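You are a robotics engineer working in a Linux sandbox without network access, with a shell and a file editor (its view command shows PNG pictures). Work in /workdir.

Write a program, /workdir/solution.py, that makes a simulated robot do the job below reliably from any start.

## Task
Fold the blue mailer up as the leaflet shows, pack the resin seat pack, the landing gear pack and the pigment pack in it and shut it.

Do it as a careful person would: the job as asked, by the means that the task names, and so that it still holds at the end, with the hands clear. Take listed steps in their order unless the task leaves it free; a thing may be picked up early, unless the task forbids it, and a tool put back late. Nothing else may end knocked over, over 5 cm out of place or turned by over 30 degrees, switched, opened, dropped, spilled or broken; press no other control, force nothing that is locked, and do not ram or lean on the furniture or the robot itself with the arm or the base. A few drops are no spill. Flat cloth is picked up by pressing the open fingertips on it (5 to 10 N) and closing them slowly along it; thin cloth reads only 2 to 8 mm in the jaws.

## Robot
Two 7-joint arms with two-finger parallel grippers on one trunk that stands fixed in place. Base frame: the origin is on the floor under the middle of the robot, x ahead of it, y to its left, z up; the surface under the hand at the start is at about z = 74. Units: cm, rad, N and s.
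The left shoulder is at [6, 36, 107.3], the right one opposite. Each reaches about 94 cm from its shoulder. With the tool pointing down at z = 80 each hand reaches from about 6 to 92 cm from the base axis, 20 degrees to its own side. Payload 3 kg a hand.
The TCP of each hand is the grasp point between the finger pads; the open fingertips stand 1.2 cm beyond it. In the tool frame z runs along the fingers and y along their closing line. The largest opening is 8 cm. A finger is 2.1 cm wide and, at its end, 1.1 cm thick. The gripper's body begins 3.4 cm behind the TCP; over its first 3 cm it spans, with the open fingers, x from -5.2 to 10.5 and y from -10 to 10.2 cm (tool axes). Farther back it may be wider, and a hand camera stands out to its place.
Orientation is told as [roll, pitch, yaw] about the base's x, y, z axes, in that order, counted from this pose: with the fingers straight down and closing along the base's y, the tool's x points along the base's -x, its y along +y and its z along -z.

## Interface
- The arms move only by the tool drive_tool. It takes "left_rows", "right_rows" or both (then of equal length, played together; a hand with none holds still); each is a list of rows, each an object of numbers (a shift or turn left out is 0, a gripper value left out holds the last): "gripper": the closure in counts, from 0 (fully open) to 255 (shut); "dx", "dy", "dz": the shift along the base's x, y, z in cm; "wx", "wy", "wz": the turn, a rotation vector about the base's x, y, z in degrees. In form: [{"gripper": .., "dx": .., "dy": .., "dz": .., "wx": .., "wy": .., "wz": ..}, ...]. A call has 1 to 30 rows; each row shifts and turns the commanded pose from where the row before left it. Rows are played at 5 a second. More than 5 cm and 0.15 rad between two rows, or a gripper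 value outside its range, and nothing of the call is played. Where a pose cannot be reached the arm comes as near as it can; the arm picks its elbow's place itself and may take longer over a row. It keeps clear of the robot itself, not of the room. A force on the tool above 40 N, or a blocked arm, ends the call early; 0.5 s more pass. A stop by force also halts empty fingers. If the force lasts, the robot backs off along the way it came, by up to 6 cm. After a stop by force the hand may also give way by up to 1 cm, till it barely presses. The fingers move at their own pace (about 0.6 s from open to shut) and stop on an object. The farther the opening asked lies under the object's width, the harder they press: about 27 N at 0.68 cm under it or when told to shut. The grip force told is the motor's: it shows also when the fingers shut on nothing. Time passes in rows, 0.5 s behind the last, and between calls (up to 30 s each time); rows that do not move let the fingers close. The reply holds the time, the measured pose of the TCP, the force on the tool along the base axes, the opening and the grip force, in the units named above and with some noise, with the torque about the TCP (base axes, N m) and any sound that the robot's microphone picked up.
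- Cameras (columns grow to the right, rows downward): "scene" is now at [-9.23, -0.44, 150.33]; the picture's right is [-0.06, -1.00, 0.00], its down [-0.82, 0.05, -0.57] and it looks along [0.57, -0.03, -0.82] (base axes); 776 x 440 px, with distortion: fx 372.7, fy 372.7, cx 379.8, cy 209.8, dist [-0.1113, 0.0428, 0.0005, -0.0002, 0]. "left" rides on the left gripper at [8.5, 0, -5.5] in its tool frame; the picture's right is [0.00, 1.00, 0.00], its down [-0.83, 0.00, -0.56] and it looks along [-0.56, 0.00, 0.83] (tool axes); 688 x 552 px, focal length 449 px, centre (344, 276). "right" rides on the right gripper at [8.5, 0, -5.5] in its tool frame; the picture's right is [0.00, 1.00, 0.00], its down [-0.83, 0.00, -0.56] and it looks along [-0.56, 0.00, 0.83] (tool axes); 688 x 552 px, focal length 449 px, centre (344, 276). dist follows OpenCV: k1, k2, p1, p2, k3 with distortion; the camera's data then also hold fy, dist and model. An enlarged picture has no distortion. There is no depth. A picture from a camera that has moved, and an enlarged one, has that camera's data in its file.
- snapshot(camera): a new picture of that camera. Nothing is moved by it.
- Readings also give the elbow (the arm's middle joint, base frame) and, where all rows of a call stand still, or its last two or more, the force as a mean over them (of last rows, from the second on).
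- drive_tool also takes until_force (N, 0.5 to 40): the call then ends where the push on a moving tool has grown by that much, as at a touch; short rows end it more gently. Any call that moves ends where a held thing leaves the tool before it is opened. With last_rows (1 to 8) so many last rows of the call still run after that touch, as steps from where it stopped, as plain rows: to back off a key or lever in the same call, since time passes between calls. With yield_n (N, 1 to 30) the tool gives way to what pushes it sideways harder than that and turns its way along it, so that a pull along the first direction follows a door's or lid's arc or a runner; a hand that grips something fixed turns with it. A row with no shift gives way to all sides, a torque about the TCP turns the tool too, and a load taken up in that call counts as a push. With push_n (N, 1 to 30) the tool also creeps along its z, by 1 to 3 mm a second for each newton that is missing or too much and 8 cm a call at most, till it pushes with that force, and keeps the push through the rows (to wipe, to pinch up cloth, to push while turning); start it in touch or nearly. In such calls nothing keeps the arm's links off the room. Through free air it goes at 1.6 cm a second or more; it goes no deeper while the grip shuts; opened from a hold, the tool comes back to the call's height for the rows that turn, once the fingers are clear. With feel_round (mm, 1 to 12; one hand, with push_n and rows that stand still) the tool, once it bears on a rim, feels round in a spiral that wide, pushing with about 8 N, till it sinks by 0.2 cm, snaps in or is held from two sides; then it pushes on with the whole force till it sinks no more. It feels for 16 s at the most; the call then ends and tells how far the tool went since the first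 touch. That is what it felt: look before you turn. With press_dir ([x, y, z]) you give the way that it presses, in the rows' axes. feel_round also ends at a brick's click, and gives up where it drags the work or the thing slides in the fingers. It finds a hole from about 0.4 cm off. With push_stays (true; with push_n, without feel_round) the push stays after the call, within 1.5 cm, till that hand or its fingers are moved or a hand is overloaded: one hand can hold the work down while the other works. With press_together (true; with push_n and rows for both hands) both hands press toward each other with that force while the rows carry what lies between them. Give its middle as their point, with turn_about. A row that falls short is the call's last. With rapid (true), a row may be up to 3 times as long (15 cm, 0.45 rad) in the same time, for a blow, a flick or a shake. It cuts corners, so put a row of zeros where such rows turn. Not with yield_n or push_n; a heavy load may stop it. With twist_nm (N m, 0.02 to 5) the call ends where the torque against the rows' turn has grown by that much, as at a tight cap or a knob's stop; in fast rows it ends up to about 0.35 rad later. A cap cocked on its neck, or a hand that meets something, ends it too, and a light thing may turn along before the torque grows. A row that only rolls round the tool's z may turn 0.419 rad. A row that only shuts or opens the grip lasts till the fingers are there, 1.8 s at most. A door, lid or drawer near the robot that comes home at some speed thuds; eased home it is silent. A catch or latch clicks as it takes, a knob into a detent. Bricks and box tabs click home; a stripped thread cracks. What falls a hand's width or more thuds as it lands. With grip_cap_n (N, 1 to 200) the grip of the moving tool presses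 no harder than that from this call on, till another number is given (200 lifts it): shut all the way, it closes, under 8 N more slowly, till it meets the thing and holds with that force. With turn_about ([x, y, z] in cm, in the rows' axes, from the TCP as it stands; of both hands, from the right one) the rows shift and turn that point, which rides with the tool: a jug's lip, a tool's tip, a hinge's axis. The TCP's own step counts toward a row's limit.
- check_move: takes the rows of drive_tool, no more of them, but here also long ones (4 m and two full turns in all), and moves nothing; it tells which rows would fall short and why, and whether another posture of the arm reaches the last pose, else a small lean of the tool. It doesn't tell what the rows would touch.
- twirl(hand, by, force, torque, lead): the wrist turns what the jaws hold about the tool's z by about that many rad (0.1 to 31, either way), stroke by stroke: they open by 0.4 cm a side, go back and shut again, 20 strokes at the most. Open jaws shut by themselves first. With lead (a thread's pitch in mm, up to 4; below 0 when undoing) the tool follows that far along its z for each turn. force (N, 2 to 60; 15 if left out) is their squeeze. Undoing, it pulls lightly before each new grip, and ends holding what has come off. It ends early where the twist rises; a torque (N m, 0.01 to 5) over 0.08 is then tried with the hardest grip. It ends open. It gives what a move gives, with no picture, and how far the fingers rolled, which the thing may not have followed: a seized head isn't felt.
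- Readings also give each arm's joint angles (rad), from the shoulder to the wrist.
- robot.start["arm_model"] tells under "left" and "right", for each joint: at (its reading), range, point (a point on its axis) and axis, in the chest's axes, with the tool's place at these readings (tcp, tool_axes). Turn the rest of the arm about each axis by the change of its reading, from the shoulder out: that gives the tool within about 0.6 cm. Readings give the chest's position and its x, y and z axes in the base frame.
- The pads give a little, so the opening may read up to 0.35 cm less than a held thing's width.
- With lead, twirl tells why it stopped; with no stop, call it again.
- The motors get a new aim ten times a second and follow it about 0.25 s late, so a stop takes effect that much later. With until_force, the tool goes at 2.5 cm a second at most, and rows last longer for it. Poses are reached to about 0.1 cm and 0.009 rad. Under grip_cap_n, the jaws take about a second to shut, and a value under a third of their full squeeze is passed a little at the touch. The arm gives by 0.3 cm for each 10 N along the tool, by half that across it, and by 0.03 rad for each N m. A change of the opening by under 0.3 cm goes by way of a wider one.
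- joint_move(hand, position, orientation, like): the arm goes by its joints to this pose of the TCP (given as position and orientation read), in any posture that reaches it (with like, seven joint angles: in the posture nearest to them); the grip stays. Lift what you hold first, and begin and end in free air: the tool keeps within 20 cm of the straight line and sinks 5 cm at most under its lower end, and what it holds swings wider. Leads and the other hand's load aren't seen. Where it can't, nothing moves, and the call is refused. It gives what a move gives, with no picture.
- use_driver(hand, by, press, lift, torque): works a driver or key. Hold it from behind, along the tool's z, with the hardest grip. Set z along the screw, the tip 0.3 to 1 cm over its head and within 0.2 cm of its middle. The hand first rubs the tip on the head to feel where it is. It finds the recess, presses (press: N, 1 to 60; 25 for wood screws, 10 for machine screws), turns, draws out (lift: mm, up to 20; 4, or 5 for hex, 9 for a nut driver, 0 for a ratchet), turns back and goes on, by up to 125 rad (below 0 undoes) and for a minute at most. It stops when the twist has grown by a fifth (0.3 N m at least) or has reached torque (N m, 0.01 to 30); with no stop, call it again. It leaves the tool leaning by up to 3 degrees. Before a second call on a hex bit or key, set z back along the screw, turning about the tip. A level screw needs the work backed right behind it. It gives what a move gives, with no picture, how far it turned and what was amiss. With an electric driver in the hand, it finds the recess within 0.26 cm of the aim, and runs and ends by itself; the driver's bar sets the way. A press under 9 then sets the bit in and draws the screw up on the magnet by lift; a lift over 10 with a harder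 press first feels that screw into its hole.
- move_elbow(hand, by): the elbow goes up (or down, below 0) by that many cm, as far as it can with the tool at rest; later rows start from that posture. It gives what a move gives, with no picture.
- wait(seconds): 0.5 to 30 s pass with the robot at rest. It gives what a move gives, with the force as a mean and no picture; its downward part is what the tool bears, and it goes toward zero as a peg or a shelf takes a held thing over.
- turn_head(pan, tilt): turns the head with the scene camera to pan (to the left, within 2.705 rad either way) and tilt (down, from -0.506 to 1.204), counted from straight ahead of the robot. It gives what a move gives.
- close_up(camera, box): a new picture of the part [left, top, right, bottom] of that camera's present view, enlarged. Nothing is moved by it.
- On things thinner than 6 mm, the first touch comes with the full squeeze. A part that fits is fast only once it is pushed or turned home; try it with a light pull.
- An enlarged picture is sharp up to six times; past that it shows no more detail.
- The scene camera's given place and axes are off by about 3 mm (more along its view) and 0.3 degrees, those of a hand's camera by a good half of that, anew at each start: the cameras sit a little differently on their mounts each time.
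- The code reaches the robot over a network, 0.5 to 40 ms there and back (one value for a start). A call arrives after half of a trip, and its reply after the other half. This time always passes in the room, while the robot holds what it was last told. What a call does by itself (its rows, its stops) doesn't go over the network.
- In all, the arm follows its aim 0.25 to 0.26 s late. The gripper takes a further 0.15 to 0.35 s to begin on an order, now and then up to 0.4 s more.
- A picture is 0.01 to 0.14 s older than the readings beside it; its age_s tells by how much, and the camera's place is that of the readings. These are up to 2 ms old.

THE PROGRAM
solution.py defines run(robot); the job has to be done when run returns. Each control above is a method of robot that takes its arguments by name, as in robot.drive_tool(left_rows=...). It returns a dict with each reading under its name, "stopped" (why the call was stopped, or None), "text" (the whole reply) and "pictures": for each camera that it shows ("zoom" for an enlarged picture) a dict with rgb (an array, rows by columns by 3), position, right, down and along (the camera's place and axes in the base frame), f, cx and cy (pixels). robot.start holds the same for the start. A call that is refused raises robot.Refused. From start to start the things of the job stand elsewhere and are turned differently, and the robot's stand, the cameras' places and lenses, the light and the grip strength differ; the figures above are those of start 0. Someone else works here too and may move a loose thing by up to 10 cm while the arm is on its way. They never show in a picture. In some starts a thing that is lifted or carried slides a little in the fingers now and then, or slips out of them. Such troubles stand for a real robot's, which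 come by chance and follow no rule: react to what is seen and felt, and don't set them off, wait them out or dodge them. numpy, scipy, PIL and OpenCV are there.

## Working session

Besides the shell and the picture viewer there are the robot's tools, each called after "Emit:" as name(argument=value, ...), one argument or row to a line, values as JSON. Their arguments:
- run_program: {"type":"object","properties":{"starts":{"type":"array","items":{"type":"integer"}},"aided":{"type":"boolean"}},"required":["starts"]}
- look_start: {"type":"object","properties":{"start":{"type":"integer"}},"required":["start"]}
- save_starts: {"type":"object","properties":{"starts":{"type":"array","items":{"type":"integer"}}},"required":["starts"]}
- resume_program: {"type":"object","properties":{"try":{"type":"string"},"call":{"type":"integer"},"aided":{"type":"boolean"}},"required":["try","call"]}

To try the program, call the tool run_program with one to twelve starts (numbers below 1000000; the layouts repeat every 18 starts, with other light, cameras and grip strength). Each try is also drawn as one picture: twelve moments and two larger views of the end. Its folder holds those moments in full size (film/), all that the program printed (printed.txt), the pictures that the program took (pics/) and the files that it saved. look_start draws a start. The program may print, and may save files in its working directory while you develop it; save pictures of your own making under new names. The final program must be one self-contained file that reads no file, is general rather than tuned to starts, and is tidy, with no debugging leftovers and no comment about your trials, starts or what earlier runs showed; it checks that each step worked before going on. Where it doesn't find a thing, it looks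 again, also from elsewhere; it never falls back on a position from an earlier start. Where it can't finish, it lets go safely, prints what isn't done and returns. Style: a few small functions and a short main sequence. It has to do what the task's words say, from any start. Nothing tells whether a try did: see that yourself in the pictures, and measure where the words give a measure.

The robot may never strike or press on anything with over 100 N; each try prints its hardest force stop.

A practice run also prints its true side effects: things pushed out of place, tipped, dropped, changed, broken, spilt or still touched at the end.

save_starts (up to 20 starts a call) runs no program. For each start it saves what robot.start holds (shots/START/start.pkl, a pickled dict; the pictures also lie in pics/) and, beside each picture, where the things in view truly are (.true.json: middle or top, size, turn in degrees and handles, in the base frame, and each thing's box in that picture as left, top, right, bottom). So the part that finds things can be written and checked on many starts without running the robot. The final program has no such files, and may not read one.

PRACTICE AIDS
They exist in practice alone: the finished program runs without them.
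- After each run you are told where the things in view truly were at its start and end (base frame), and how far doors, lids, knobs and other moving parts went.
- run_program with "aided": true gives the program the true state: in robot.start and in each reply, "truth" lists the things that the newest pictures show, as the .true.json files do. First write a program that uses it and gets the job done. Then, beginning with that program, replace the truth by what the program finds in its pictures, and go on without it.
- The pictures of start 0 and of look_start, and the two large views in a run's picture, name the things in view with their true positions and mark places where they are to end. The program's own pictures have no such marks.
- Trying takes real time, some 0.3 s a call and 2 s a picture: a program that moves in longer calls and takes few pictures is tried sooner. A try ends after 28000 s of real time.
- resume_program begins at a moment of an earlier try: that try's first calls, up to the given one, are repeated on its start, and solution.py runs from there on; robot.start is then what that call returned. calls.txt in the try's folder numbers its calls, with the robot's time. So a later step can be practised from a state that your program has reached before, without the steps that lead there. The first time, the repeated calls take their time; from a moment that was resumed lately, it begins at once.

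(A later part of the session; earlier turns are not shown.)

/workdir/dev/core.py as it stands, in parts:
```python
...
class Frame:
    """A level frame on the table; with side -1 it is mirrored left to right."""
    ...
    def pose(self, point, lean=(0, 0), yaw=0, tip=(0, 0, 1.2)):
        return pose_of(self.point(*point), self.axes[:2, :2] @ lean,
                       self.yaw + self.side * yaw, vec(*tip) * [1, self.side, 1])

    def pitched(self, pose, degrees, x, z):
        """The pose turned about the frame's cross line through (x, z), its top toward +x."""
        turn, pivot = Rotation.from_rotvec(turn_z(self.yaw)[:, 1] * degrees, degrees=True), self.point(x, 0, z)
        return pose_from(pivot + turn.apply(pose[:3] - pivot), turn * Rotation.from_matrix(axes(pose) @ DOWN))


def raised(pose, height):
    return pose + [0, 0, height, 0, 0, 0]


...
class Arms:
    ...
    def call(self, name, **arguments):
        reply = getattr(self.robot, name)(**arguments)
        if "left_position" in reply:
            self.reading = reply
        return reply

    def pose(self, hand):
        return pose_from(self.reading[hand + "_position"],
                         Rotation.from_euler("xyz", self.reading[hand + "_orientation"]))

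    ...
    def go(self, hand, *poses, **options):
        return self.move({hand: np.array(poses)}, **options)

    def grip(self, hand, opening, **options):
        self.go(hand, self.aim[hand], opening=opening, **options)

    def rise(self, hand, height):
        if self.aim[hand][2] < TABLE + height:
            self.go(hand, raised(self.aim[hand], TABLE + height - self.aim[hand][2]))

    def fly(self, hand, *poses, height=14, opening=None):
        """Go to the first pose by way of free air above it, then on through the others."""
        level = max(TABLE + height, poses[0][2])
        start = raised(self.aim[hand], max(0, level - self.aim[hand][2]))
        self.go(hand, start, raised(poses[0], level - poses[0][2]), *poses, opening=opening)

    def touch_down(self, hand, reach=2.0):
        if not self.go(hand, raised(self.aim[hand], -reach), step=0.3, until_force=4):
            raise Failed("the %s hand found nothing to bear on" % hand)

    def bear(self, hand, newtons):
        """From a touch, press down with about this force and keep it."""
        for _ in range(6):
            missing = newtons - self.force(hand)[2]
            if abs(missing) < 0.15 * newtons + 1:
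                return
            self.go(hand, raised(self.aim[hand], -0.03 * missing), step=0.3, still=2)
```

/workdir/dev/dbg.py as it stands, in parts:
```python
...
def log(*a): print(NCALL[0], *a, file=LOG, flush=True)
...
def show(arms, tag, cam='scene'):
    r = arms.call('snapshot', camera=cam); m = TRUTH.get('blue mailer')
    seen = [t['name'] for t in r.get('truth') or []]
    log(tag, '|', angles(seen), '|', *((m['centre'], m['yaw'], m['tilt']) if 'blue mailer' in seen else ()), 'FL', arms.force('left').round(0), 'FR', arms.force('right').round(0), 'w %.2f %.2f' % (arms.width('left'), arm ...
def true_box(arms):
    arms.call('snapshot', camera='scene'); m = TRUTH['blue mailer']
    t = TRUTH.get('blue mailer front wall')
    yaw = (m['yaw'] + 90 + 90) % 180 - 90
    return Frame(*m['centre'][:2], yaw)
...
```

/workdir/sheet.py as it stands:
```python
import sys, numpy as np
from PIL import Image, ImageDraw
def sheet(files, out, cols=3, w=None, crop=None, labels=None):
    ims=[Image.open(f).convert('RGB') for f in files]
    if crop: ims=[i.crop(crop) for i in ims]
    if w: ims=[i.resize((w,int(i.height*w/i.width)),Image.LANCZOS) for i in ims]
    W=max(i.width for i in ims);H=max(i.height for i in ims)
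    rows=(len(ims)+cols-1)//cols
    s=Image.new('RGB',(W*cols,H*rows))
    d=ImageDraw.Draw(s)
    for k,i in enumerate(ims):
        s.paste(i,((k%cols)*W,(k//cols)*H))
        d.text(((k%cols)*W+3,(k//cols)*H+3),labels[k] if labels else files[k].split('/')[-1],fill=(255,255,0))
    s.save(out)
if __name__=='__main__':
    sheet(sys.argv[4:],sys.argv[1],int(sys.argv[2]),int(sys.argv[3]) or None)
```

```bash
cd /workdir; for f in m1 m2 m3 m4 m5 m6; do echo "#### $f"; cat dev/$f.py; done; cat dev/s.py dev/mk.sh
```

```text
#### m1
def main(arms):
    edge = 39.3
    box = true_box(arms)
    e = edge - box.origin[0]
    def rock(a, z=0.3): return box.pose((e, -2, z), lean=(-a, 0), yaw=90, tip=(0, -e - 5.35, 1.2))
    arms.fly('right', rock(0, 1.5), opening=8); arms.touch_down('right'); arms.bear('right', 20); show(arms, 'held')
    z = arms.aim['right'][2] - 1.2 - TABLE; log(z)
    arms.go('right', rock(0, z + .3), rock(5, z + .3), step=1); show(arms, 'rock5')
    arms.go('right', rock(10, z + .3), step=1); show(arms, 'rock10')
    log(TRUTH.get('blue mailer back wall'))
    def lid(a, y=6.3, r=17.3, back=0): 
        a = np.radians(a)
        return box.pose((5.15 + r * np.cos(a), y, .15 + r * np.sin(a)), lean=(0, 40), yaw=90, tip=(.9, 0, 1.2))
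    arms.fly('left', lid(9, 10.5), opening=0); arms.go('left', lid(9), step=1); show(arms, 'under')
    arms.go('right', rock(0, z + .3), rock(0, z), step=1); show(arms, 'flat')
    last = 9
    for a in (20, 45, 70, 85):
        arms.go('left', *[lid(b) for b in np.linspace(last, a, 6)[1:]], step=1.5); show(arms, 'lid%d' % a); last = a
    arms.go('left', *[lid(b) for b in np.linspace(last, 30, 6)[1:]], lid(30, 12), step=2); show(arms, 'done')
#### m2
def main(arms):
    edge = 39.3
    arms.rise('right', 6)
    box = true_box(arms)
    def front(a):
        t=np.radians(a); y=np.interp(a,[0,50,90],[-5,-6,-7]); ly=np.interp(a,[0,50,130],[0,-5,-20]); lx=np.interp(a,[90,130,160],[-35,-30,-20])
        r,d=(5.8,1.4) if a<55 else (4.4,0)
        return box.pose((-5.15-r*np.cos(t)-.15*np.sin(t),y,.15+r*np.sin(t)-.15*np.cos(t)),lean=(lx,ly),yaw=90,tip=(0,4,1.2-d))
    arms.fly('right', front(0) + [-2, 0, -.5, 0, 0, 0], opening=8, height=7); arms.go('right', raised(front(0), -.5), step=1); show(arms, 'under')
    arms.fly('left', box.pose((2, 3, 1.8), lean=(20, 15)), opening=0, height=16); arms.touch_down('left'); arms.bear('left', 28); show(arms, 'held')
    last = 0
    for a in (15, 40, 90, 130, 145, 155, 70, 165, 70):
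        arms.go('right', *[front(b) for b in np.linspace(last, a, 2 + int(abs(a - last) / 10))[1:]], step=.8, still=2); show(arms, 'front%d' % a); last = a
    arms.rise('left', 16); show(arms, 'free')
#### m3
def main(arms):
    box = true_box(arms)
    arms.rise('left', 22)
    arms.go('right', arms.aim['right'] + [-2, 0, 2, 0, 0, 0])
    arms.fly('right', box.pose((0, -19.3, 1.8), lean=(0, -12), yaw=90), opening=6, height=14); arms.touch_down('right'); arms.bear('right', 25); show(arms, 'held')
    def lid(a, r=19.0, y=2):
        t = np.radians(a); lean = np.interp(a, [60, 120], [0, 24])
        if a < 80: return box.pose((5.15 + 20.85 * np.cos(t), y, .15 + 20.85 * np.sin(t)), lean=(lean, 0), tip=(.9, 0, -.8))
        return box.pose((5.15 + r * np.cos(t) + .15 * np.sin(t), y, .15 + r * np.sin(t) - .15 * np.cos(t)), lean=(lean, 0), tip=(.9, 0, 1.2))
    def sweep(a, b): arms.go('left', *[lid(c) for c in np.linspace(a, b, 2 + int(abs(a - b) / 8))], step=2, still=2)
    arms.fly('left', lid(20) + [2.5, 0, 0, 0, 0, 0], opening=0, height=20); show(arms, 'behind')
    last = 20
    for a in (45, 90, 133):
        sweep(last, a); show(arms, 'lid%d' % a); last = a
    for hold in (0, 5, 25, 30):
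        arms.go('left', lid(133, 5.0), step=2, still=2); show(arms, 'slid')
        arms.bear('left', 18); show(arms, 'pressed')
        if hold: arms.call('wait', seconds=hold)
        arms.go('left', lid(133, 5), lid(133), step=2); sweep(133, 65); show(arms, 'rest after %d' % hold)
        if hold < 30: sweep(65, 133)
    arms.go('left', lid(65) + [1, 0, 4, 0, 0, 0]); show(arms, 'done')
#### m4
def ear(box, end, a, z):
    t = np.radians(a); r, d = 3.4, 1.2
    x = 5.15 + (0.5 if end > 0 else 0) - r * np.sin(t) + d * np.cos(t)
    return box.pose((end * x, 9.45 + r * np.cos(t) + d * np.sin(t), z), lean=(0, 44), yaw=90)
def main(arms):
    box = true_box(arms)
    arms.rise('right', 10)
    pin = box.pose((-5.6, -6, 2.9), lean=(0, -22), yaw=90)
    arms.fly('right', pin, opening=5, height=12); arms.grip('right', 0); show(arms, 'pinched')
    box = Frame(*box.point(-.45, 0, 0)[:2], box.yaw)
    arms.touch_down('right'); arms.bear('right', 20); show(arms, 'held'); log(box.local(arms.pose('right')[:3]))
    for end, z, top in ((-1, 2.4, 135), (1, 1.4, 125)):
        first = ear(box, end, 0, z) + [end * (1.2 if end < 0 else 2.8), 0, 0, 0, 0, 0]
        arms.fly('left', first + [0, 4.5, 0, 0, 0, 0], opening=0, height=7); arms.go('left', first); show(arms, 'at')
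        last = 0
        for a in (45, 90, top):
            arms.go('left', *[ear(box, end, b, z) for b in np.linspace(last, a, 4)], step=1.2, still=2); show(arms, 'ear%d' % a); last = a
        arms.go('left', ear(box, end, 90, z) + [0, 7, 0, 0, 0, 0], step=2); show(arms, 'out')
#### m5
def main(arms):
    box = true_box(arms)
    hold = box.pitched(arms.aim['right'], -18, -5.15, .15); arms.go('right', hold, step=1); show(arms, 'leant')
    def side(a, x=-3):
        t = np.radians(a); r, d = (12.0, 1.6) if a < 46 else (10.4, 0)
        return box.pose((x, 9.8 + r * np.cos(t) + .15 * np.sin(t), .15 + r * np.sin(t) - .15 * np.cos(t)), lean=(0, 44), yaw=90, tip=(.9, 0, 1.2 - d))
    arms.fly('left', side(14.5) + [0, 4, 0, 0, 0, 0], height=6)
    arms.go('right', raised(hold, 6.2), step=1.5); show(arms, 'lifted')
    arms.go('left', side(14.5), step=1.5); show(arms, 'under')
    arms.go('right', hold, step=1); show(arms, 'down')
    last = 14.5
    for a in (30, 60, 88):
        arms.go('left', *[side(b) for b in np.linspace(last, a, 4)[1:]], step=1.2, still=2); show(arms, 'side%d' % a); last = a
    def inner(y, z, w, lean, x=-.5, back=0): return box.pose((x, y, z), lean=(0, lean), tip=(0, -w / 2 - back, 1.2))
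    arms.go('left', inner(10.3, 10.2, 0, 20, back=1.1), step=1.5); show(arms, 'turned')
    arms.go('left', inner(10.3, 10.2, 4.5, 20, back=1.1), step=1, opening=4.5); show(arms, 'opened')
    for b in (110, 135, 160):
        t = np.radians(b); arms.go('left', inner(9.7 + 4.1 * np.cos(t), 6.15 + 4.1 * np.sin(t), 4.5, 18, back=1.1), step=.8, still=2); show(arms, 'over%d' % b)
    for y, z, w, lean in ((6.6, 6.2, 4.5, 15), (6.6, 4.5, 4, 6), (7, 2.8, 3.2, 0), (7.6, 1.9, 2.5, 0), (8.4, 1.8, 1.6, 0)):
        arms.go('left', inner(y, z, w, lean), step=.6, still=2, opening=w); show(arms, 'roll%s' % z)
    arms.go('left', inner(8.95, 1.8, 1, 0), step=.6, still=4, opening=0); log(arms.reading['text'][:300]); show(arms, 'shut')
    arms.grip('left', 4); arms.rise('left', 14); show(arms, 'free')
#### m6
def main(arms):
    box = true_box(arms)
    hold = box.pitched(arms.aim['right'], 19, -5.15, .15); arms.go('right', hold, step=1); arms.bear('right', 18); show(arms, 'upright')
    def inner(y, z, w, lean, x=-.5, back=0): return box.pose((x, y, z), lean=(0, lean), tip=(0, -w / 2 - back, 1.2))
    arms.go('left', inner(10.3, 10.2, 0, 20, back=1.1), step=1.5); show(arms, 'turned')
    arms.go('left', inner(10.3, 10.2, 4.5, 20, back=1.1), step=1, opening=4.5); show(arms, 'opened')
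    for b in (110, 135, 160):
        t = np.radians(b); arms.go('left', inner(9.7 + 4.1 * np.cos(t), 6.15 + 4.1 * np.sin(t), 4.5, 18, back=1.1), step=.8, still=2); show(arms, 'over%d' % b)
    for y, z, w, lean in ((6.6, 6.2, 4.5, 15), (6.6, 4.5, 4, 6), (7, 2.8, 3.2, 0), (7.6, 1.9, 2.5, 0), (8.4, 1.8, 1.6, 0)):
        arms.go('left', inner(y, z, w, lean), step=.6, still=2, opening=w); show(arms, 'roll%s' % z)
    arms.go('left', inner(8.95, 1.8, 1, 0), step=.6, still=4, opening=0); log([l for l in arms.reading['text'].split('\n') if not l.startswith(('left_','right_','time','chest','head','truth'))]); show(arms, 'shut')
    arms.grip('left', 4); arms.rise('left', 14); show(arms, 'free')
# contact sheet of the last run's pictures: s.py camera crop(l,t,r,b) cols width [first last]
import sys,glob; sys.path.insert(0,'/workdir')
from sheet import sheet
d=sorted(glob.glob('/workdir/runs/*'))[-1]
a=sys.argv[1:]; f=sorted(glob.glob(d+'/pics/*_%s.png'%a[0]))
f=[x for x in f if '/000_' not in x]
if len(a)>4: f=eval('f[%s]'%a[4])
sheet(f,'/workdir/pics/s.png',int(a[2]),int(a[3]),eval(a[1]))
#!/bin/bash
cd /workdir; cat "$@" > solution.py; python3 -m py_compile solution.py
```

View /workdir/start0/pics/000_scene.png

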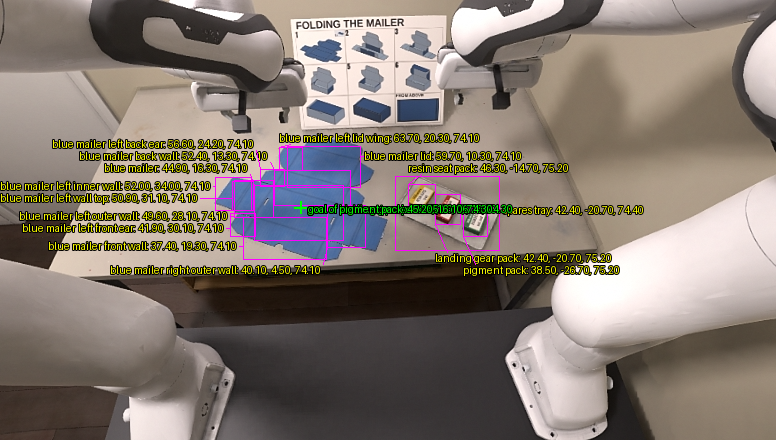

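```bash
cd /workdir; ls runs pics; cat dev/geo.py dev/chk.py dev/view.py; cat runs/035*/log.txt | tail -30; cat shots/0/pics/000_scene.true.json | head -c 5000
```

```text
pics:
all.png
leaf.png
s.png
s2.png

runs:
002_start0
003_start13
004_start13
005_start13
006_start13
007_start13
008_start13
009_start13
010_start13
011_start13
012_start13
013_start13
014_start13
015_start13
016_start13
017_start13
018_start13
019_start13
020_start13
021_start13
022_start13
023_start13
024_start13
025_start13
026_start13
027_start13
028_start13
029_start13
030_start13
031_start13
032_start13
033_start13
034_start13
035_start13
import numpy as np, cv2
from scipy.spatial import ConvexHull
from lib import A,RX,RY,RZ,rot,unit,DOWN,frame
def mir(p): return [(x,-y) for x,y in p]
def sym(p): return p+mir(p)[::-1]
EAR=[(5.4,9.45),(5.4,13.7),(5.8,14.1),(9.1,14.1),(10.6,11.6),(10.72,9.45)]
WING=[(11.2,8.7),(11.25,9.2),(11.65,10.2),(12.2,11.0),(13.1,11.9),(14.2,12.8),(15.3,13.55),(18.4,13.55),(20.1,8.7)]
PAN={'base':(None,None,None,sym([(-5.15,9.8),(5.15,9.8)])),
 'front':('base',A(-5.15,0,.15),A(0,1,0),sym([(-10.95,9.5),(-5.15,9.5)])),
 'back':('base',A(5.15,0,.15),A(0,-1,0),sym([(5.15,9.5),(10.95,9.5)])),
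 'lid':('back',A(10.95,0,.15),A(0,-1,0),sym([(10.95,8.75),(20.85,8.75)])),
 'flap':('lid',A(20.85,0,.15),A(0,-1,0),sym([(20.85,8.3),(24,8.3),(25.3,7.7),(26,6.2)]))}
for s,n in ((1,'L'),(-1,'R')):
    m=lambda p:[(x,s*y) for x,y in p]; ax=A(s,0,0)
    PAN['fear'+n]=('front',A(0,s*9.45,.15),ax,m([(-x,y) for x,y in EAR]))
    PAN['bear'+n]=('back',A(0,s*9.45,.15),ax,m(EAR))
    PAN['wing'+n]=('lid',A(0,s*8.7,.15),ax,m(WING))
    PAN['outer'+n]=('base',A(0,s*9.8,.15),ax,m([(-5.3,9.8),(5.3,9.8),(5.3,15.65),(-5.3,15.65)]))
    PAN['top'+n]=('outer'+n,A(0,s*15.65,.15),ax,m([(-4.85,15.65),(4.85,15.65),(4.85,16.35),(-4.85,16.35)]))
    PAN['inner'+n]=('top'+n,A(0,s*16.35,.15),ax,m([(-4.85,16.35),(4.85,16.35),(4.55,21.8),(.9,21.8),(.8,22.1),(-.8,22.1),(-.9,21.8),(-4.55,21.8)]))
def sample(poly,h=.45):
    p=np.array(poly,np.float32); out=[]
    for a,b in zip(p,np.roll(p,-1,0)):
        n=int(np.linalg.norm(b-a)/.3)+1; out+=[a+(b-a)*k/n for k in range(n)]
    for x in np.arange(p[:,0].min(),p[:,0].max(),h*1.5):
        for y in np.arange(p[:,1].min(),p[:,1].max(),h*1.5):
            if cv2.pointPolygonTest(p,(float(x),float(y)),False)>0: out.append((x,y))
    o=np.array(out,float); return np.c_[o,np.full(len(o),.15)]
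PTS={k:sample(v[3]) for k,v in PAN.items()}
def xf(name,ang):
    par,piv,ax,_=PAN[name]
    if par is None: return np.eye(3),np.zeros(3)
    R,t=xf(par,ang); r=rot(ax,ang.get(name,0)); return R@r,R@(piv-r@piv)+t
def on(name,ang,x,y,z=0.0):
    R,t=xf(name,ang); return R@A(x,y,z)+t
def cloud(ang):
    out={}
    for k in PAN: R,t=xf(k,ang); out[k]=PTS[k]@R.T+t
    return out
def box(x,y,z): return np.array([(a,b,c) for a in x for b in y for c in z],float)
def ring(r,z,c=(0,0)): return np.array([(c[0]+r*np.cos(a),c[1]+r*np.sin(a),z) for a in np.arange(12)*np.pi/6])
_cam=box((-1.4,1.4),(-1.4,1.4),(-1.4,1.4))@RY(-34).T+A(9.0,0,-6.4)
FIX={'body':np.vstack([box((-1.9,1.9),(-9.6,9.7),(-3.4,)),box((-2.1,2.1),(-10.1,10.3),(-4.4,)),box((-2.1,2.1),(-9.5,9.5),(-11,)),ring(3.2,-9.3),ring(3.2,-10.5)]),
 'block':box((-5.2,-2.7),(-2.2,2.2),(-8.1,-4.4)),'cam':_cam,
 'stalk':np.vstack([box((2.8,),(-.5,.5),(-9.8,-8.8)),box((8.3,),(-.5,.5),(-7.9,-6.9))]),
 'link7':np.vstack([ring(4.5,-10.6),ring(4.5,-17),ring(2.3,-10.6,(4.6,4.6)),ring(2.3,-13.5,(4.6,4.6))]),
 'link6':np.vstack([ring(4.8,-16),ring(4.8,-29)])}
class Part:
    def __init__(s,v):
        h=ConvexHull(v); s.v=v[h.vertices]; s.eq=np.unique(h.equations.round(5),axis=0); s.tri=v[h.simplices]
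        e={tuple(sorted((a,b))) for t in h.simplices for a,b in zip(t,np.roll(t,1))}
        s.pts=np.vstack([np.linspace(v[a],v[b],int(np.linalg.norm(v[a]-v[b])/1.0)+2) for a,b in e])
        s.pts=np.unique((s.pts/.25).round()*.25,axis=0) if len(s.pts)>200 else s.pts
    def d(s,P): return (P@s.eq[:,:3].T+s.eq[:,3]).max(1)
FIXP={k:Part(v) for k,v in FIX.items()}
_F={}
def parts(w):
    w=round(w,1)
    if w not in _F:
        f=np.vstack([box((-.87,.87),(0,1.1),(1.2,)),box((-1.05,1.05),(0,2.55),(-3.4,-2.2))])+A(0,w/2,0)
        _F[w]=dict(FIXP,fp=Part(f),fm=Part(f*A(1,-1,1)))
    return _F[w]
def clear(p,R,w,cl,skip=()):
    """{(part,panel):distance}"""
    out={}
    for k,P in cl.items():
        Q=(P-p)@R
        for n,part in parts(w).items():
            if (n,k) in skip or (n in('fp','fm') and ('f',k) in skip): continue
            out[n,k]=part.d(Q).min()-.15
    for n,part in parts(w).items():
        if n in('fp','fm') and ('f','table') in skip or ('all','table') in skip: continue
        out[n,'table']=(part.v@R[2]+p[2]).min()
    return out
def hh(h1,h2):
    out={}
    for a,b in ((h1,h2),(h2,h1)):
        for n,pa in parts(a[2]).items():
            Q=(pa.pts@a[1].T+a[0]-b[0])@b[1]
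            for m,pb in parts(b[2]).items():
                k=(n,m) if a is h1 else (m,n); out[k]=min(out.get(k,99),pb.d(Q).min())
    return out
def worst(d,n=3): return ' '.join('%s/%s %.1f'%(k[0],k[1],v) for k,v in sorted(d.items(),key=lambda x:x[1])[:n])
def draw(ang,hands,az=200,el=30,size=420,scale=9,c=A(0,0,6)):
    f=-A(np.cos(np.radians(az))*np.cos(np.radians(el)),np.sin(np.radians(az))*np.cos(np.radians(el)),np.sin(np.radians(el)))
    r=unit(np.cross(f,[0,0,1])); d=np.cross(f,r); V=np.array([r,d,f])
    im=np.full((size,size,3),225,np.uint8); zb=np.full((size,size),1e9); yy,xx=np.mgrid[:size,:size]
    def face(P,col,edge=False):
        Q=(P-c)@V.T; uv=Q[:,:2]*scale+size/2
        n=np.cross(Q[1]-Q[0],Q[-1]-Q[0]); 
        if np.linalg.norm(n)<1e-9: return
        n=unit(n)
        if abs(n[2])<.01: return
        m=np.zeros((size,size),np.uint8); cv2.fillPoly(m,[uv.round().astype(np.int32)],1)
        if edge: cv2.polylines(m,[uv.round().astype(np.int32)],True,2)
        ii=np.nonzero(m); z=Q[0,2]-(n[0]*((ii[1]-size/2)/scale-Q[0,0])+n[1]*((ii[0]-size/2)/scale-Q[0,1]))/n[2]
        z=np.clip(z,Q[:,2].min(),Q[:,2].max()); k=z<zb[ii]; jj=(ii[0][k],ii[1][k]); zb[jj]=z[k]
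        im[jj]=np.where((m[jj]==2)[:,None],0,np.array(col)*(.55+.45*abs(n@unit([.3,.5,.8]))))
    for k in PAN:
        R,t=xf(k,ang); face(np.c_[PAN[k][3],np.full(len(PAN[k][3]),.15)]@R.T+t,(80,140,240),True)
    for i,(p,R,w) in enumerate(hands):
        for n,pa in parts(w).items():
            for t in pa.tri: face(t@R.T+p,(90,90,90) if n in('cam','block','stalk','fp','fm') else [(255,220,200),(200,255,210)][i])
    return im
def hand(az,tilt,spin):
    """tool axes: body leans by tilt toward azimuth az; spin: where the camera lies, about the vertical before leaning"""
    return rot([-np.sin(np.radians(az)),np.cos(np.radians(az)),0],tilt)@RZ(spin+180)@DOWN
from geo import *
import core
from core import Frame, axes, vec
B=Frame(0,0,0)
def H(pose,w): return (pose[:3]-[0,0,74],axes(pose),w)
def rep(tag,ang,hands,skips=((),()),n=2):
    cl=cloud(ang); hs=[H(*h) for h in hands]
    print(tag,' | '.join(worst(clear(*h,cl,sk),n) for h,sk in zip(hs,skips)),'| hh',worst(hh(*hs),2) if len(hs)>1 else '')
def pic(items,views=((200,30),(270,0)),size=300,scale=7):
    from PIL import Image
    Image.fromarray(np.vstack([np.hstack([draw(a,[H(*h) for h in hs],az,el,size,scale) for a,hs in items]) for az,el in views])).save('/workdir/pics/s.png')
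from kin import Arm
ARM={h:Arm(h) for h in ('left','right')}
def solve(h,pose,q=None):
    a=ARM[h]; q=a.at if q is None else q
    p0,R0,_,_=a.fk(q)
    from scipy.spatial.transform import Rotation as Rot
    return a.ik(pose[:3],axes(pose),q,60,0.02)
def balls(h,q):
    a=ARM[h]; p,R,P,Z=a.fk(q)
    W=P[5]+Z[5]*np.linalg.lstsq(np.c_[Z[5],-Z[4]],P[4]-P[5],rcond=None)[0][0]
    f=Z[4]*np.sign(Z[4]@(W-P[3])); s=Z[5]*SG*(1 if h=="left" else -1)
    out=[]
    def cap(a,b,r1,r2):
        n=int(np.linalg.norm(b-a)/2)+2; out.extend(np.c_[np.linspace(a,b,n),np.linspace(r1,r2,n)])
    cap(W-s*.5,W+s*8,5.8,6.3); cap(W+s*8.5-f*2,W+s*6-f*15,5.4,3.8); cap(W+s*6-f*15,W-f*24,3.2,6); cap(W-f*24,W-f*38,6,6.5)
    cap(p-R[:,2]*16,p-R[:,2]*25,4.8,4.8); cap(p-R[:,2]*21,W,4.8,4.8)
    return np.array(out)
def armgap(hl,hr,ql=None,qr=None):
    (pl,wl),(pr,wr)=hl,hr
    ql,el=solve('left',pl,ql); qr,er=solve('right',pr,qr)
    bl,br=balls('left',ql),balls('right',qr)
    d={'arm-arm':(np.linalg.norm(bl[:,None,:3]-br[None,:,:3],axis=2)-bl[:,3,None]-br[None,:,3]).min()}
    for n,b,(po,w) in (('Larm-Rhand',bl,hr),('Rarm-Lhand',br,hl)):
        P=np.vstack([pa.pts for k,pa in parts(w).items() if k!='link6'])@axes(po).T+po[:3]
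        d[n]=(np.linalg.norm(b[:,None,:3]-P[None],axis=2)-b[:,3,None]).min()
    k=min(d,key=d.get); return d[k],k,ql,qr,max(el,er)
_p,_R,_P,_Z=ARM['left'].fk(ARM['left'].at); SG=-np.sign(_Z[5][1])
def world(pose,edge,y,yaw=0):
    f=Frame(edge,y,yaw); return vec(*f.point(*(pose[:3]-[0,0,74])),*(f.axes[:2,:2]@pose[3:5]),pose[5]+yaw)
def gaps(hl,hr,places=((36,18),(46,16),(56,16),(56,26))):
    out=[]
    for pl in places:
        g=armgap((world(hl[0],*pl),hl[1]),(world(hr[0],*pl),hr[1])); out.append('%5.1f%s%s'%(g[0],g[1][0],'!' if g[4]>.3 else ' '))
    return ' '.join(out)
def armpic(cases,place=(46,16),views=((180,35),(270,0)),size=330,scale=4.2):
    from PIL import Image
    rows=[]
    for az,el in views:
        row=[]
        for ang,hl,hr in cases:
            g=armgap((world(hl[0],*place),hl[1]),(world(hr[0],*place),hr[1])); c=A(-5,0,20)
            im=draw(ang,[H(*hl),H(*hr)],az,el,size,scale,c)
            f=-A(np.cos(np.radians(az))*np.cos(np.radians(el)),np.sin(np.radians(az))*np.cos(np.radians(el)),np.sin(np.radians(el))); r=unit(np.cross(f,[0,0,1])); d=np.cross(f,r)
            for h,q,col in (('left',g[2],(220,60,0)),('right',g[3],(0,140,0))):
                for b in balls(h,q):
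                    v=b[:3]-A(*place,74)-c; cv2.circle(im,(int(v@r*scale+size/2),int(v@d*scale+size/2)),int(b[3]*scale),col,1)
            cv2.putText(im,'%.1f %s'%g[:2],(4,12),0,.4,(0,0,0)); row.append(im)
        rows.append(np.hstack(row))
    Image.fromarray(np.vstack(rows)).save('/workdir/pics/s.png')
import numpy as np, cv2, json
from PIL import Image
def load(f):
    p=json.load(open(f[:-4]+'.json')); p={k:(np.array(v) if isinstance(v,list) else v) for k,v in p.items()}
    p['rgb']=np.array(Image.open(f).convert('RGB')); return p
def project(p,P):
    d=np.asarray(P,float)-p['position']; z=d@p['along']; x=d@p['right']/z; y=d@p['down']/z
    if p.get('dist') is not None:
        k1,k2,p1,p2,k3=p['dist']; r=x*x+y*y; g=1+k1*r+k2*r*r+k3*r**3
        x,y=x*g+2*p1*x*y+p2*(r+2*x*x), y*g+p1*(r+2*y*y)+2*p2*x*y
    return np.stack([p['cx']+p['f']*x,p['cy']+p.get('fy',p['f'])*y],-1)
def rect(p,o,ex,ey,xr,yr,ppc,grid=True):
    xs=np.arange(xr[0],xr[1],1/ppc); ys=np.arange(yr[0],yr[1],1/ppc)
    P=np.asarray(o)+xs[None,:,None]*np.asarray(ex)+ys[:,None,None]*np.asarray(ey)
    uv=(project(p,P)-0.5).astype(np.float32)
    im=cv2.remap(p['rgb'],uv[...,0],uv[...,1],cv2.INTER_CUBIC)
    if grid:
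        im=cv2.convertScaleAbs(im,alpha=1.4); ov=im.copy()
        for x in range(int(np.ceil(xr[0])),int(xr[1])+1):
            u=int(round((x-xr[0])*ppc)); cv2.line(ov,(u,0),(u,im.shape[0]),(255,255,0),1); cv2.putText(im,str(x),(u+2,12),0,0.4,(255,0,0),1);cv2.putText(ov,str(x),(u+2,12),0,0.4,(255,0,0),1)
        for y in range(int(np.ceil(yr[0])),int(yr[1])+1):
            u=int(round((y-yr[0])*ppc)); cv2.line(ov,(0,u),(im.shape[1],u),(255,255,0),1); cv2.putText(im,str(y),(2,u-2),0,0.4,(255,0,0),1);cv2.putText(ov,str(y),(2,u-2),0,0.4,(255,0,0),1)
        im=cv2.addWeighted(im,.7,ov,.3,0)
    return im
8 held | B=28 F=83 Lfe=-10 Rfe=-10 | [47.0, 15.3, 74.2] -83.0 0 FL [1. 0. 0.] FR [-4. -5. 23.] w 0.01 6.00
10 behind | B=28 F=83 Rfe=-10 | [47.0, 15.3, 74.2] -83.0 0 FL [ 0.  0. -0.] FR [-4. -5. 22.] w 0.01 6.00
12 lid45 | B=43 F=83 Rfe=-10 | [46.7, 15.2, 74.2] -82.0 0 FL [3. 1. 3.] FR [-4. -4. 24.] w 0.01 6.00
14 lid90 | B=82 Rfe=-10 lid=9 | [46.7, 15.2, 74.2] -82.0 0 FL [1. 0. 0.] FR [-5. -4. 24.] w 0.01 6.00
16 lid133 | B=126 F=83 Rfe=-10 lid=8 | [46.7, 15.2, 74.1] -82.0 0 FL [-0. -0.  1.] FR [-4. -4. 23.] w 0.01 6.00
18 slid | B=127 F=83 Rfe=-10 | [46.7, 15.3, 74.1] -82.0 0 FL [2. 1. 1.] FR [-4. -4. 23.] w 0.01 5.99
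25 pressed | B=141 F=83 Lbe=-10 Rbe=-10 Rfe=-10 | [46.7, 15.3, 74.1] -82.0 0 FL [ 3.  1. 13.] FR [-4. -4. 23.] w 0.01 6.00
28 rest after 0 | B=80 F=83 Rfe=-10 | [45.9, 15.2, 74.2] -80.0 0 FL [ 0. -0.  0.] FR [-4. -1. 24.] w 0.01 5.99
31 slid | B=121 F=83 Rfe=-10 | [46.0, 15.2, 74.2] -81.0 0 FL [2. 1. 0.] FR [-3. -1. 23.] w 0.01 5.99
38 pressed | B=138 F=83 Lbe=-4 Rbe=-4 Rfe=-10 | [46.0, 15.2, 74.1] -80.0 0 FL [ 2. -1. 11.] FR [-2.  0. 23.] w 0.01 6.00
42 rest after 5 | B=80 F=83 Rfe=-10 | [45.4, 15.1, 74.2] -79.0 0 FL [-0.  1. -1.] FR [-2.  0. 22.] w 0.01 6.00
45 slid | B=118 F=83 Rfe=-10 lid=2 | [45.4, 15.1, 74.2] -79.0 0 FL [ 2. -0. -1.] FR [-3. -0. 23.] w 0.01 6.00
52 pressed | B=135 F=83 Rfe=-10 | [45.4, 15.1, 74.1] -79.0 0 FL [1. 1. 8.] FR [-2.  0. 21.] w 0.01 6.00
56 rest after 25 | B=80 F=83 Rfe=-10 | [45.1, 15.0, 74.2] -78.0 0 FL [-1.  0. -1.] FR [-2.  1. 22.] w 0.01 5.96
59 slid | B=116 F=83 Rfe=-10 lid=3 | [45.1, 15.1, 74.2] -78.0 0 FL [ 1. -0. -1.] FR [-3.  0. 22.] w 0.01 5.96
66 pressed | B=132 F=83 Rfe=-10 | [45.1, 15.1, 74.1] -78.0 0 FL [ 2. -0.  8.] FR [-2. -1. 21.] w 0.01 5.96
70 rest after 30 | B=80 F=83 Rfe=-10 | [44.9, 15.0, 74.2] -77.0 0 FL [-0.  0. -0.] FR [-2. -0. 22.] w 0.01 5.96
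72 done | B=80 F=83 Rfe=-10 | [44.9, 15.0, 74.2] -77.0 0 FL [ 0.  0. -0.] FR [-3.  0. 23.] w 0.01 5.96
{"time_s": 0.0, "things": [{"name": "blue mailer", "centre": [44.9, 16.3, 74.1], "size": [19.6, 10.3, 0.3], "yaw": -112.0, "tilt": 0, "foot_top_z": [74.0, 74.3], "box": [254, 185, 343, 240]}, {"name": "resin seat pack", "centre": [46.3, -14.7, 75.2], "size": [6.6, 4.0, 1.6], "yaw": -36.0, "tilt": 0, "foot_top_z": [74.4, 76.0], "box": [408, 184, 435, 212]}, {"name": "blue mailer inside", "top": [45.2, 16.1, 74.3], "size": [15.2, 7.6], "yaw": -112.0}, {"name": "landing gear pack", "centre": [42.4, -20.7, 75.2], "size": [7.2, 3.6, 1.6], "yaw": -33.0, "tilt": 0, "foot_top_z": [74.4, 76.0], "box": [435, 194, 460, 224]}, {"name": "pigment pack", "centre": [38.5, -26.7, 75.2], "size": [6.0, 4.2, 1.6], "yaw": -30.0, "tilt": 0, "foot_top_z": [74.4, 76.0], "box": [463, 208, 487, 236]}, {"name": "blue mailer back wall", "centre": [52.4, 13.3, 74.1], "moves": "turns", "axis": [-0.37, -0.93, 0.0], "pivot": [49.6, 14.4, 74.1], "now": -0.0, "shut_open": [90.0, 0.0], "box": [274, 170, 350, 205]}, {"name": "blue mailer left outer wall", "centre": [49.6, 28.1, 74.1], "moves": "turns", "axis": [0.93, -0.37, 0.0], "pivot": [48.6, 25.4, 74.1], "now": -0.0, "shut_open": [90.0, 0.0], "box": [234, 180, 273, 217]}, {"name": "spares tray", "centre": [42.4, -20.7, 74.4], "size": [13.0, 23.0, 0.8], "yaw": -33.0, "tilt": 0, "foot_top_z": [74.0, 74.8], "box": [395, 176, 499, 250]}, {"name": "blue mailer left back ear", "centre": [56.6, 24.2, 74.1], "handles": [[56.9, 25.9, 74.1]], "moves": "turns", "axis": [0.93, -0.37, 0.0], "pivot": [56.0, 22.0, 74.1], "now": 0.0, "shut_open": [90.0, 0.0], "box": [260, 169, 284, 186]}, {"name": "blue mailer front wall", "centre": [37.4, 19.3, 74.1], "moves": "turns",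 "axis": [0.37, 0.93, 0.0], "pivot": [40.1, 18.2, 74.1], "now": 0.0, "shut_open": [90.0, 0.0], "box": [243, 217, 326, 259]}, {"name": "blue mailer left wall top", "centre": [50.9, 31.1, 74.1], "moves": "turns", "axis": [0.93, -0.37, 0.0], "pivot": [50.7, 30.8, 74.1], "now": -0.0, "shut_open": [90.0, 0.0], "box": [232, 181, 253, 210]}, {"name": "blue mailer left front ear", "centre": [41.9, 30.1, 74.1], "handles": [[42.9, 31.6, 74.1]], "moves": "turns", "axis": [0.93, -0.37, 0.0], "pivot": [40.9, 28.1, 74.1], "now": -0.0, "shut_open": [90.0, 0.0], "box": [230, 213, 255, 236]}, {"name": "blue mailer lid", "centre": [59.7, 10.3, 74.1], "moves": "turns", "axis": [-0.37, -0.93, 0.0], "pivot": [55.0, 12.2, 74.1], "now": -0.0, "shut_open": [90.0, 0.0], "box": [287, 146, 360, 187]}, {"name": "blue mailer left inner wall", "centre": [52.0, 34.0, 74.1], "handles": [[52.8, 36.0, 74.1]], "moves": "turns", "axis": [0.93, -0.37, 0.0], "pivot": [51.0, 31.4, 74.1], "now": -0.0, "shut_open": [90.0, 0.0], "box": [215, 177, 251, 210]}, {"name": "blue mailer left lid wing", "centre": [63.7, 20.3, 74.1], "handles": [[65.4, 21.8, 74.1]], "moves": "turns", "axis": [0.93, -0.37, 0.0], "pivot": [62.8, 18.4, 74.1], "now": 0.0, "shut_open": [90.0, 0.0], "box": [279, 147, 302, 170]}, {"name": "blue mailer right outer wall", "centre": [40.1, 4.5, 74.1], "moves": "turns", "axis": [-0.93, 0.37, 0.0], "pivot": [41.2, 7.2, 74.1], "now": -0.0, "shut_open": [90.0, 0.0], "box": [327, 205, 365, 247]}]}
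```

View /workdir/pics/leaf.png

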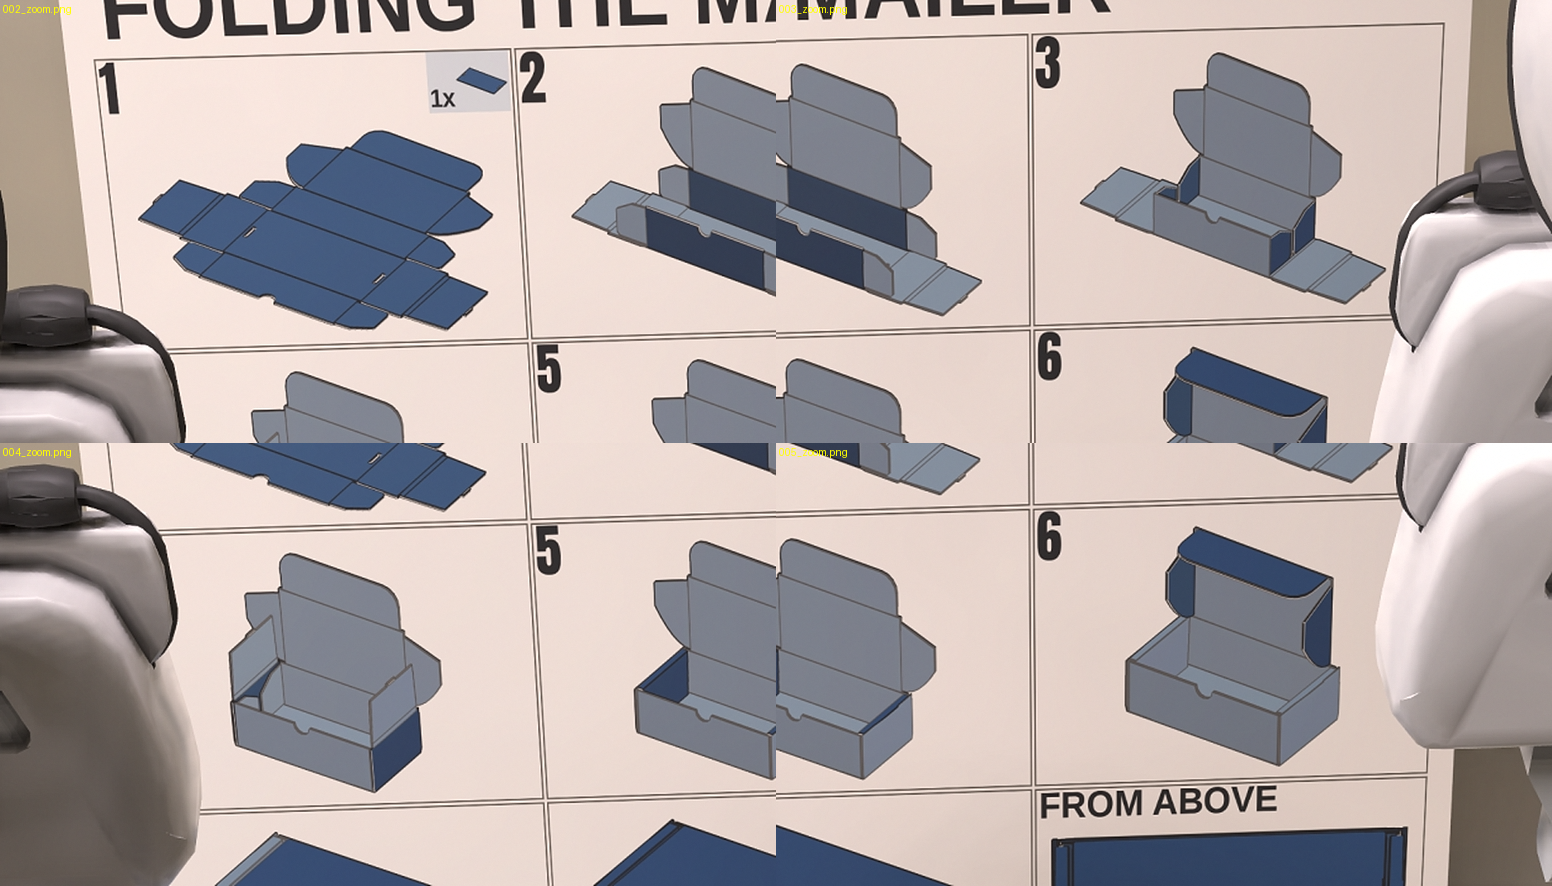

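```bash
cd /workdir; ls runs/035*/ runs/035*/film; tail -3 runs/035*/calls.txt | cut -c1-200; python3 dev/s.py scene "(180,100,460,300)" 2 560 -2:
```

```text
runs/035_start13/:
calls.txt
film
film.png
log.txt
pics
printed.txt
solution.py

runs/035_start13/film:
00_158s.png
01_158s.png
02_171s.png
03_178s.png
04_184s.png
05_198s.png
06_226s.png
07_233s.png
08_267s.png
09_281s.png
10_326s.png
11_327s.png
158 326.4 s snapshot
159 327.4 s drive_tool
160 327.4 s snapshot
```

View /workdir/pics/s.png

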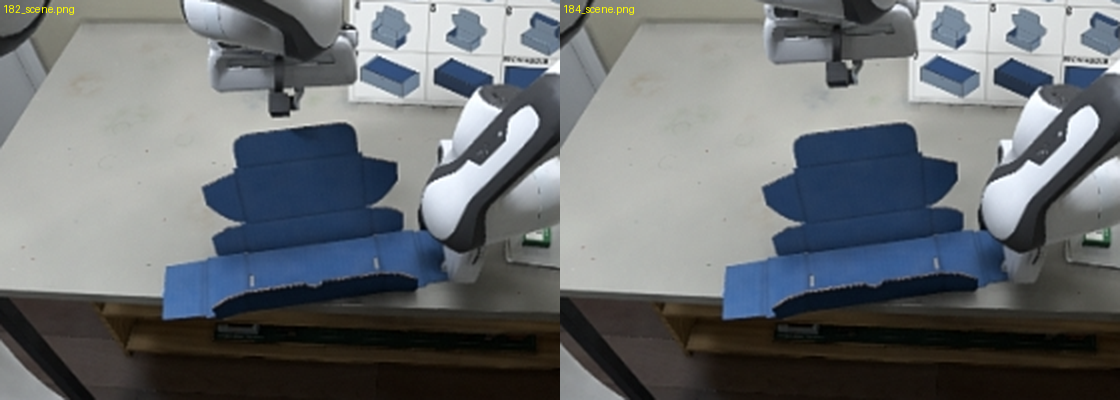

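```bash
cd /workdir; cat > dev/m8.py <<'EOF'
def ear(box, end, a, z):
    t = np.radians(a); r, d = 3.4, 1.2
    x = 5.15 + (0.4 if end > 0 else 0) - r * np.sin(t) + d * np.cos(t)
    return box.pose((end * x, 9.45 + r * np.cos(t) + d * np.sin(t), z), lean=(0, 44), yaw=90)
def hold(box, a): return box.pitched(box.pose((-5.15, -5.5, 3.1), lean=(0, -22), yaw=90), a - 90, -5.15, .15)
def main(arms):
    box = true_box(arms)
    arms.rise('right', 10)
    arms.fly('right', hold(box, 83), opening=5, height=12); arms.grip('right', 0); show(arms, 'pinched')
    new = Frame(47, 16, 0)
    arms.go('right', raised(hold(box, 80), 1), raised(hold(new, 80), 1), hold(new, 88), step=1.5); box = new; show(arms, 'moved')
    arms.touch_down('right'); arms.bear('right', 15); show(arms, 'held'); log(arms.aim['right'] - hold(box, 88))
    for end, z, top in ((-1, 2.4, 140), (1, 1.4, 132)):
        first = ear(box, end, 0, z) + [end * (1.2 if end < 0 else 1.8), 0, 0, 0, 0, 0]
        arms.fly('left', first + [0, 4.5, 0, 0, 0, 0], opening=0, height=7); arms.go('left', first); show(arms, 'at')
        last = 0
        for a in (45, 90, top):
            arms.go('left', *[ear(box, end, b, z) for b in np.linspace(last, a, 4)], step=1.2, still=2); show(arms, 'ear%d' % a); last = a
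        arms.call('wait', seconds=10)
        arms.go('left', ear(box, end, 110, z), ear(box, end, 90, z), ear(box, end, 90, z) + [0, 7, 0, 0, 0, 0], step=1); show(arms, 'out')
EOF
dev/mk.sh dev/core.py dev/dbg.py dev/m8.py
```

```text
(no output)
```

Emit:
resume_program(
  try="035_start13",
  call=160,
  aided=true,
)

```text
start 13: the program ran to its end; ended at 337 s after 8 calls; force stops 1, the hardest at 40 N; side effects: mailer lid is still touched; mailer right inner is still touched; picture: runs/036_start13/film.png
truly, at the start (base frame, cm): blue mailer middle [53.3, 16.5, 74.1], turned -83.0 degrees; resin seat pack middle [51.8, -32.4, 75.2], turned 169.0 degrees; blue mailer inside top [53.7, 16.5, 74.3], turned -83.0 degrees; landing gear pack middle [52.7, -25.3, 75.2], turned 172.0 degrees; pigment pack middle [53.7, -18.2, 75.2], turned 175.0 degrees; spares tray middle [52.7, -25.3, 74.4], turned 172.0 degrees; blue mailer left outer wall middle [51.7, 29.1, 74.1], turned to -0.0 degrees (shut 90.0, open 0.0); blue mailer front wall middle [45.4, 15.4, 74.1], turned to 0.0 degrees (shut 90.0, open 0.0); blue mailer left front ear middle [44.0, 27.1, 74.1], turned to -0.0 degrees (shut 90.0, open 0.0); blue mailer left wall top middle [51.3, 32.3, 74.1], turned to -0.0 degrees (shut 90.0, open 0.0); blue mailer left back ear middle [59.7, 29.1, 74.1], turned to 0.0 degrees (shut 90.0, open 0.0); blue mailer back wall middle [61.3, 17.5, 74.1], turned to -0.0 degrees (shut 90.0, open 0.0); blue mailer left inner wall middle [50.9, 35.5, 74.1], turned to -0.0 degrees (shut 90.0, open 0.0); blue mailer right inner wall middle [55.8, -2.5, 74.1], turned to -0.0 degrees (shut 90.0, open 0.0); blue mailer right front ear middle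 [47.0, 3.8, 74.1], turned to -0.0 degrees (shut 90.0, open 0.0); blue mailer right outer wall middle [55.0, 3.8, 74.1], turned to -0.0 degrees (shut 90.0, open 0.0)
truly, at the end (base frame, cm): blue mailer middle [20.9, -12.2, 10.9], turned -179.0 degrees; resin seat pack middle [51.8, -32.4, 75.2], turned 169.0 degrees; landing gear pack middle [52.7, -25.3, 75.2], turned 172.0 degrees; pigment pack middle [53.7, -18.2, 75.2], turned 175.0 degrees; spares tray middle [52.7, -25.3, 74.4], turned 172.0 degrees; mailer leaflet middle [92.5, -7.5, 87.3], turned -91.0 degrees
truly, parts that move: blue mailer left outer wall turns from 90 (shut) to 0 (open) degrees: -0 at the start, -1.5 to 3.3 on the way, -0.7 at the end; blue mailer front wall turns from 90 (shut) to 0 (open) degrees: 0 at the start, 0 to 85.3 on the way, 83.1 at the end; blue mailer left front ear turns from 90 (shut) to 0 (open) degrees: -0 at the start, -9.7 to -0 on the way, -9.6 at the end; blue mailer left wall top turns from 90 (shut) to 0 (open) degrees: -0 at the start, -1.4 to 7 on the way, -1 at the end; blue mailer left back ear turns from 90 (shut) to 0 (open) degrees: 0 at the start, -2.1 to 1.4 on the way, 1.2 at the end; blue mailer back wall turns from 90 (shut) to 0 (open) degrees: -0 at the start, -1.5 to 125.7 on the way, 8.4 at the end; blue mailer left inner wall turns from 90 (shut) to 0 (open) degrees: -0 at the start, -1.1 to 6.5 on the way, -1 at the end; blue mailer right inner wall turns from 90 (shut) to 0 (open) degrees: -0 at the start, -0 to 0.8 on the way, 0.8 at the end
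```

```bash
cd /workdir; d=$(ls -d runs/*|tail -1); cat $d/log.txt; tail -1 $d/calls.txt;  python3 dev/s.py scene "(180,100,460,300)" 4 330 1:
```

```text
5 pinched |  | [20.8, -12.2, 10.9] -179.0 151 FL [ 0. -0. -1.] FR [ 0.  0. -1.] w 0.01 0.02
7 moved |  | [20.9, -12.2, 10.9] -179.0 151 FL [-0. -0.  1.] FR [-1.  0.  1.] w 0.01 0.02
8 FAILED the right hand found nothing to bear on
8 ["right joints allow a turn about the tool's z of: [3.84, -3.665]", 'stops so far: 1, the hardest at 40 N'] [0.171, 0.251, 0.122, 2.011, -0.019, 0.916, 0.422] [0.609, 0.663, 0.349, 2.187, 0.675, 0.009, -1.395] [62.31 19.08 96.87  2.09  0.37  6.88] [ 41.79  10.04  76.1   -2.16 -21.68  90.35] [-0.5 -0.4 -0.2] [0.1 0.5 1. ]
168 336.5 s drive_tool
```

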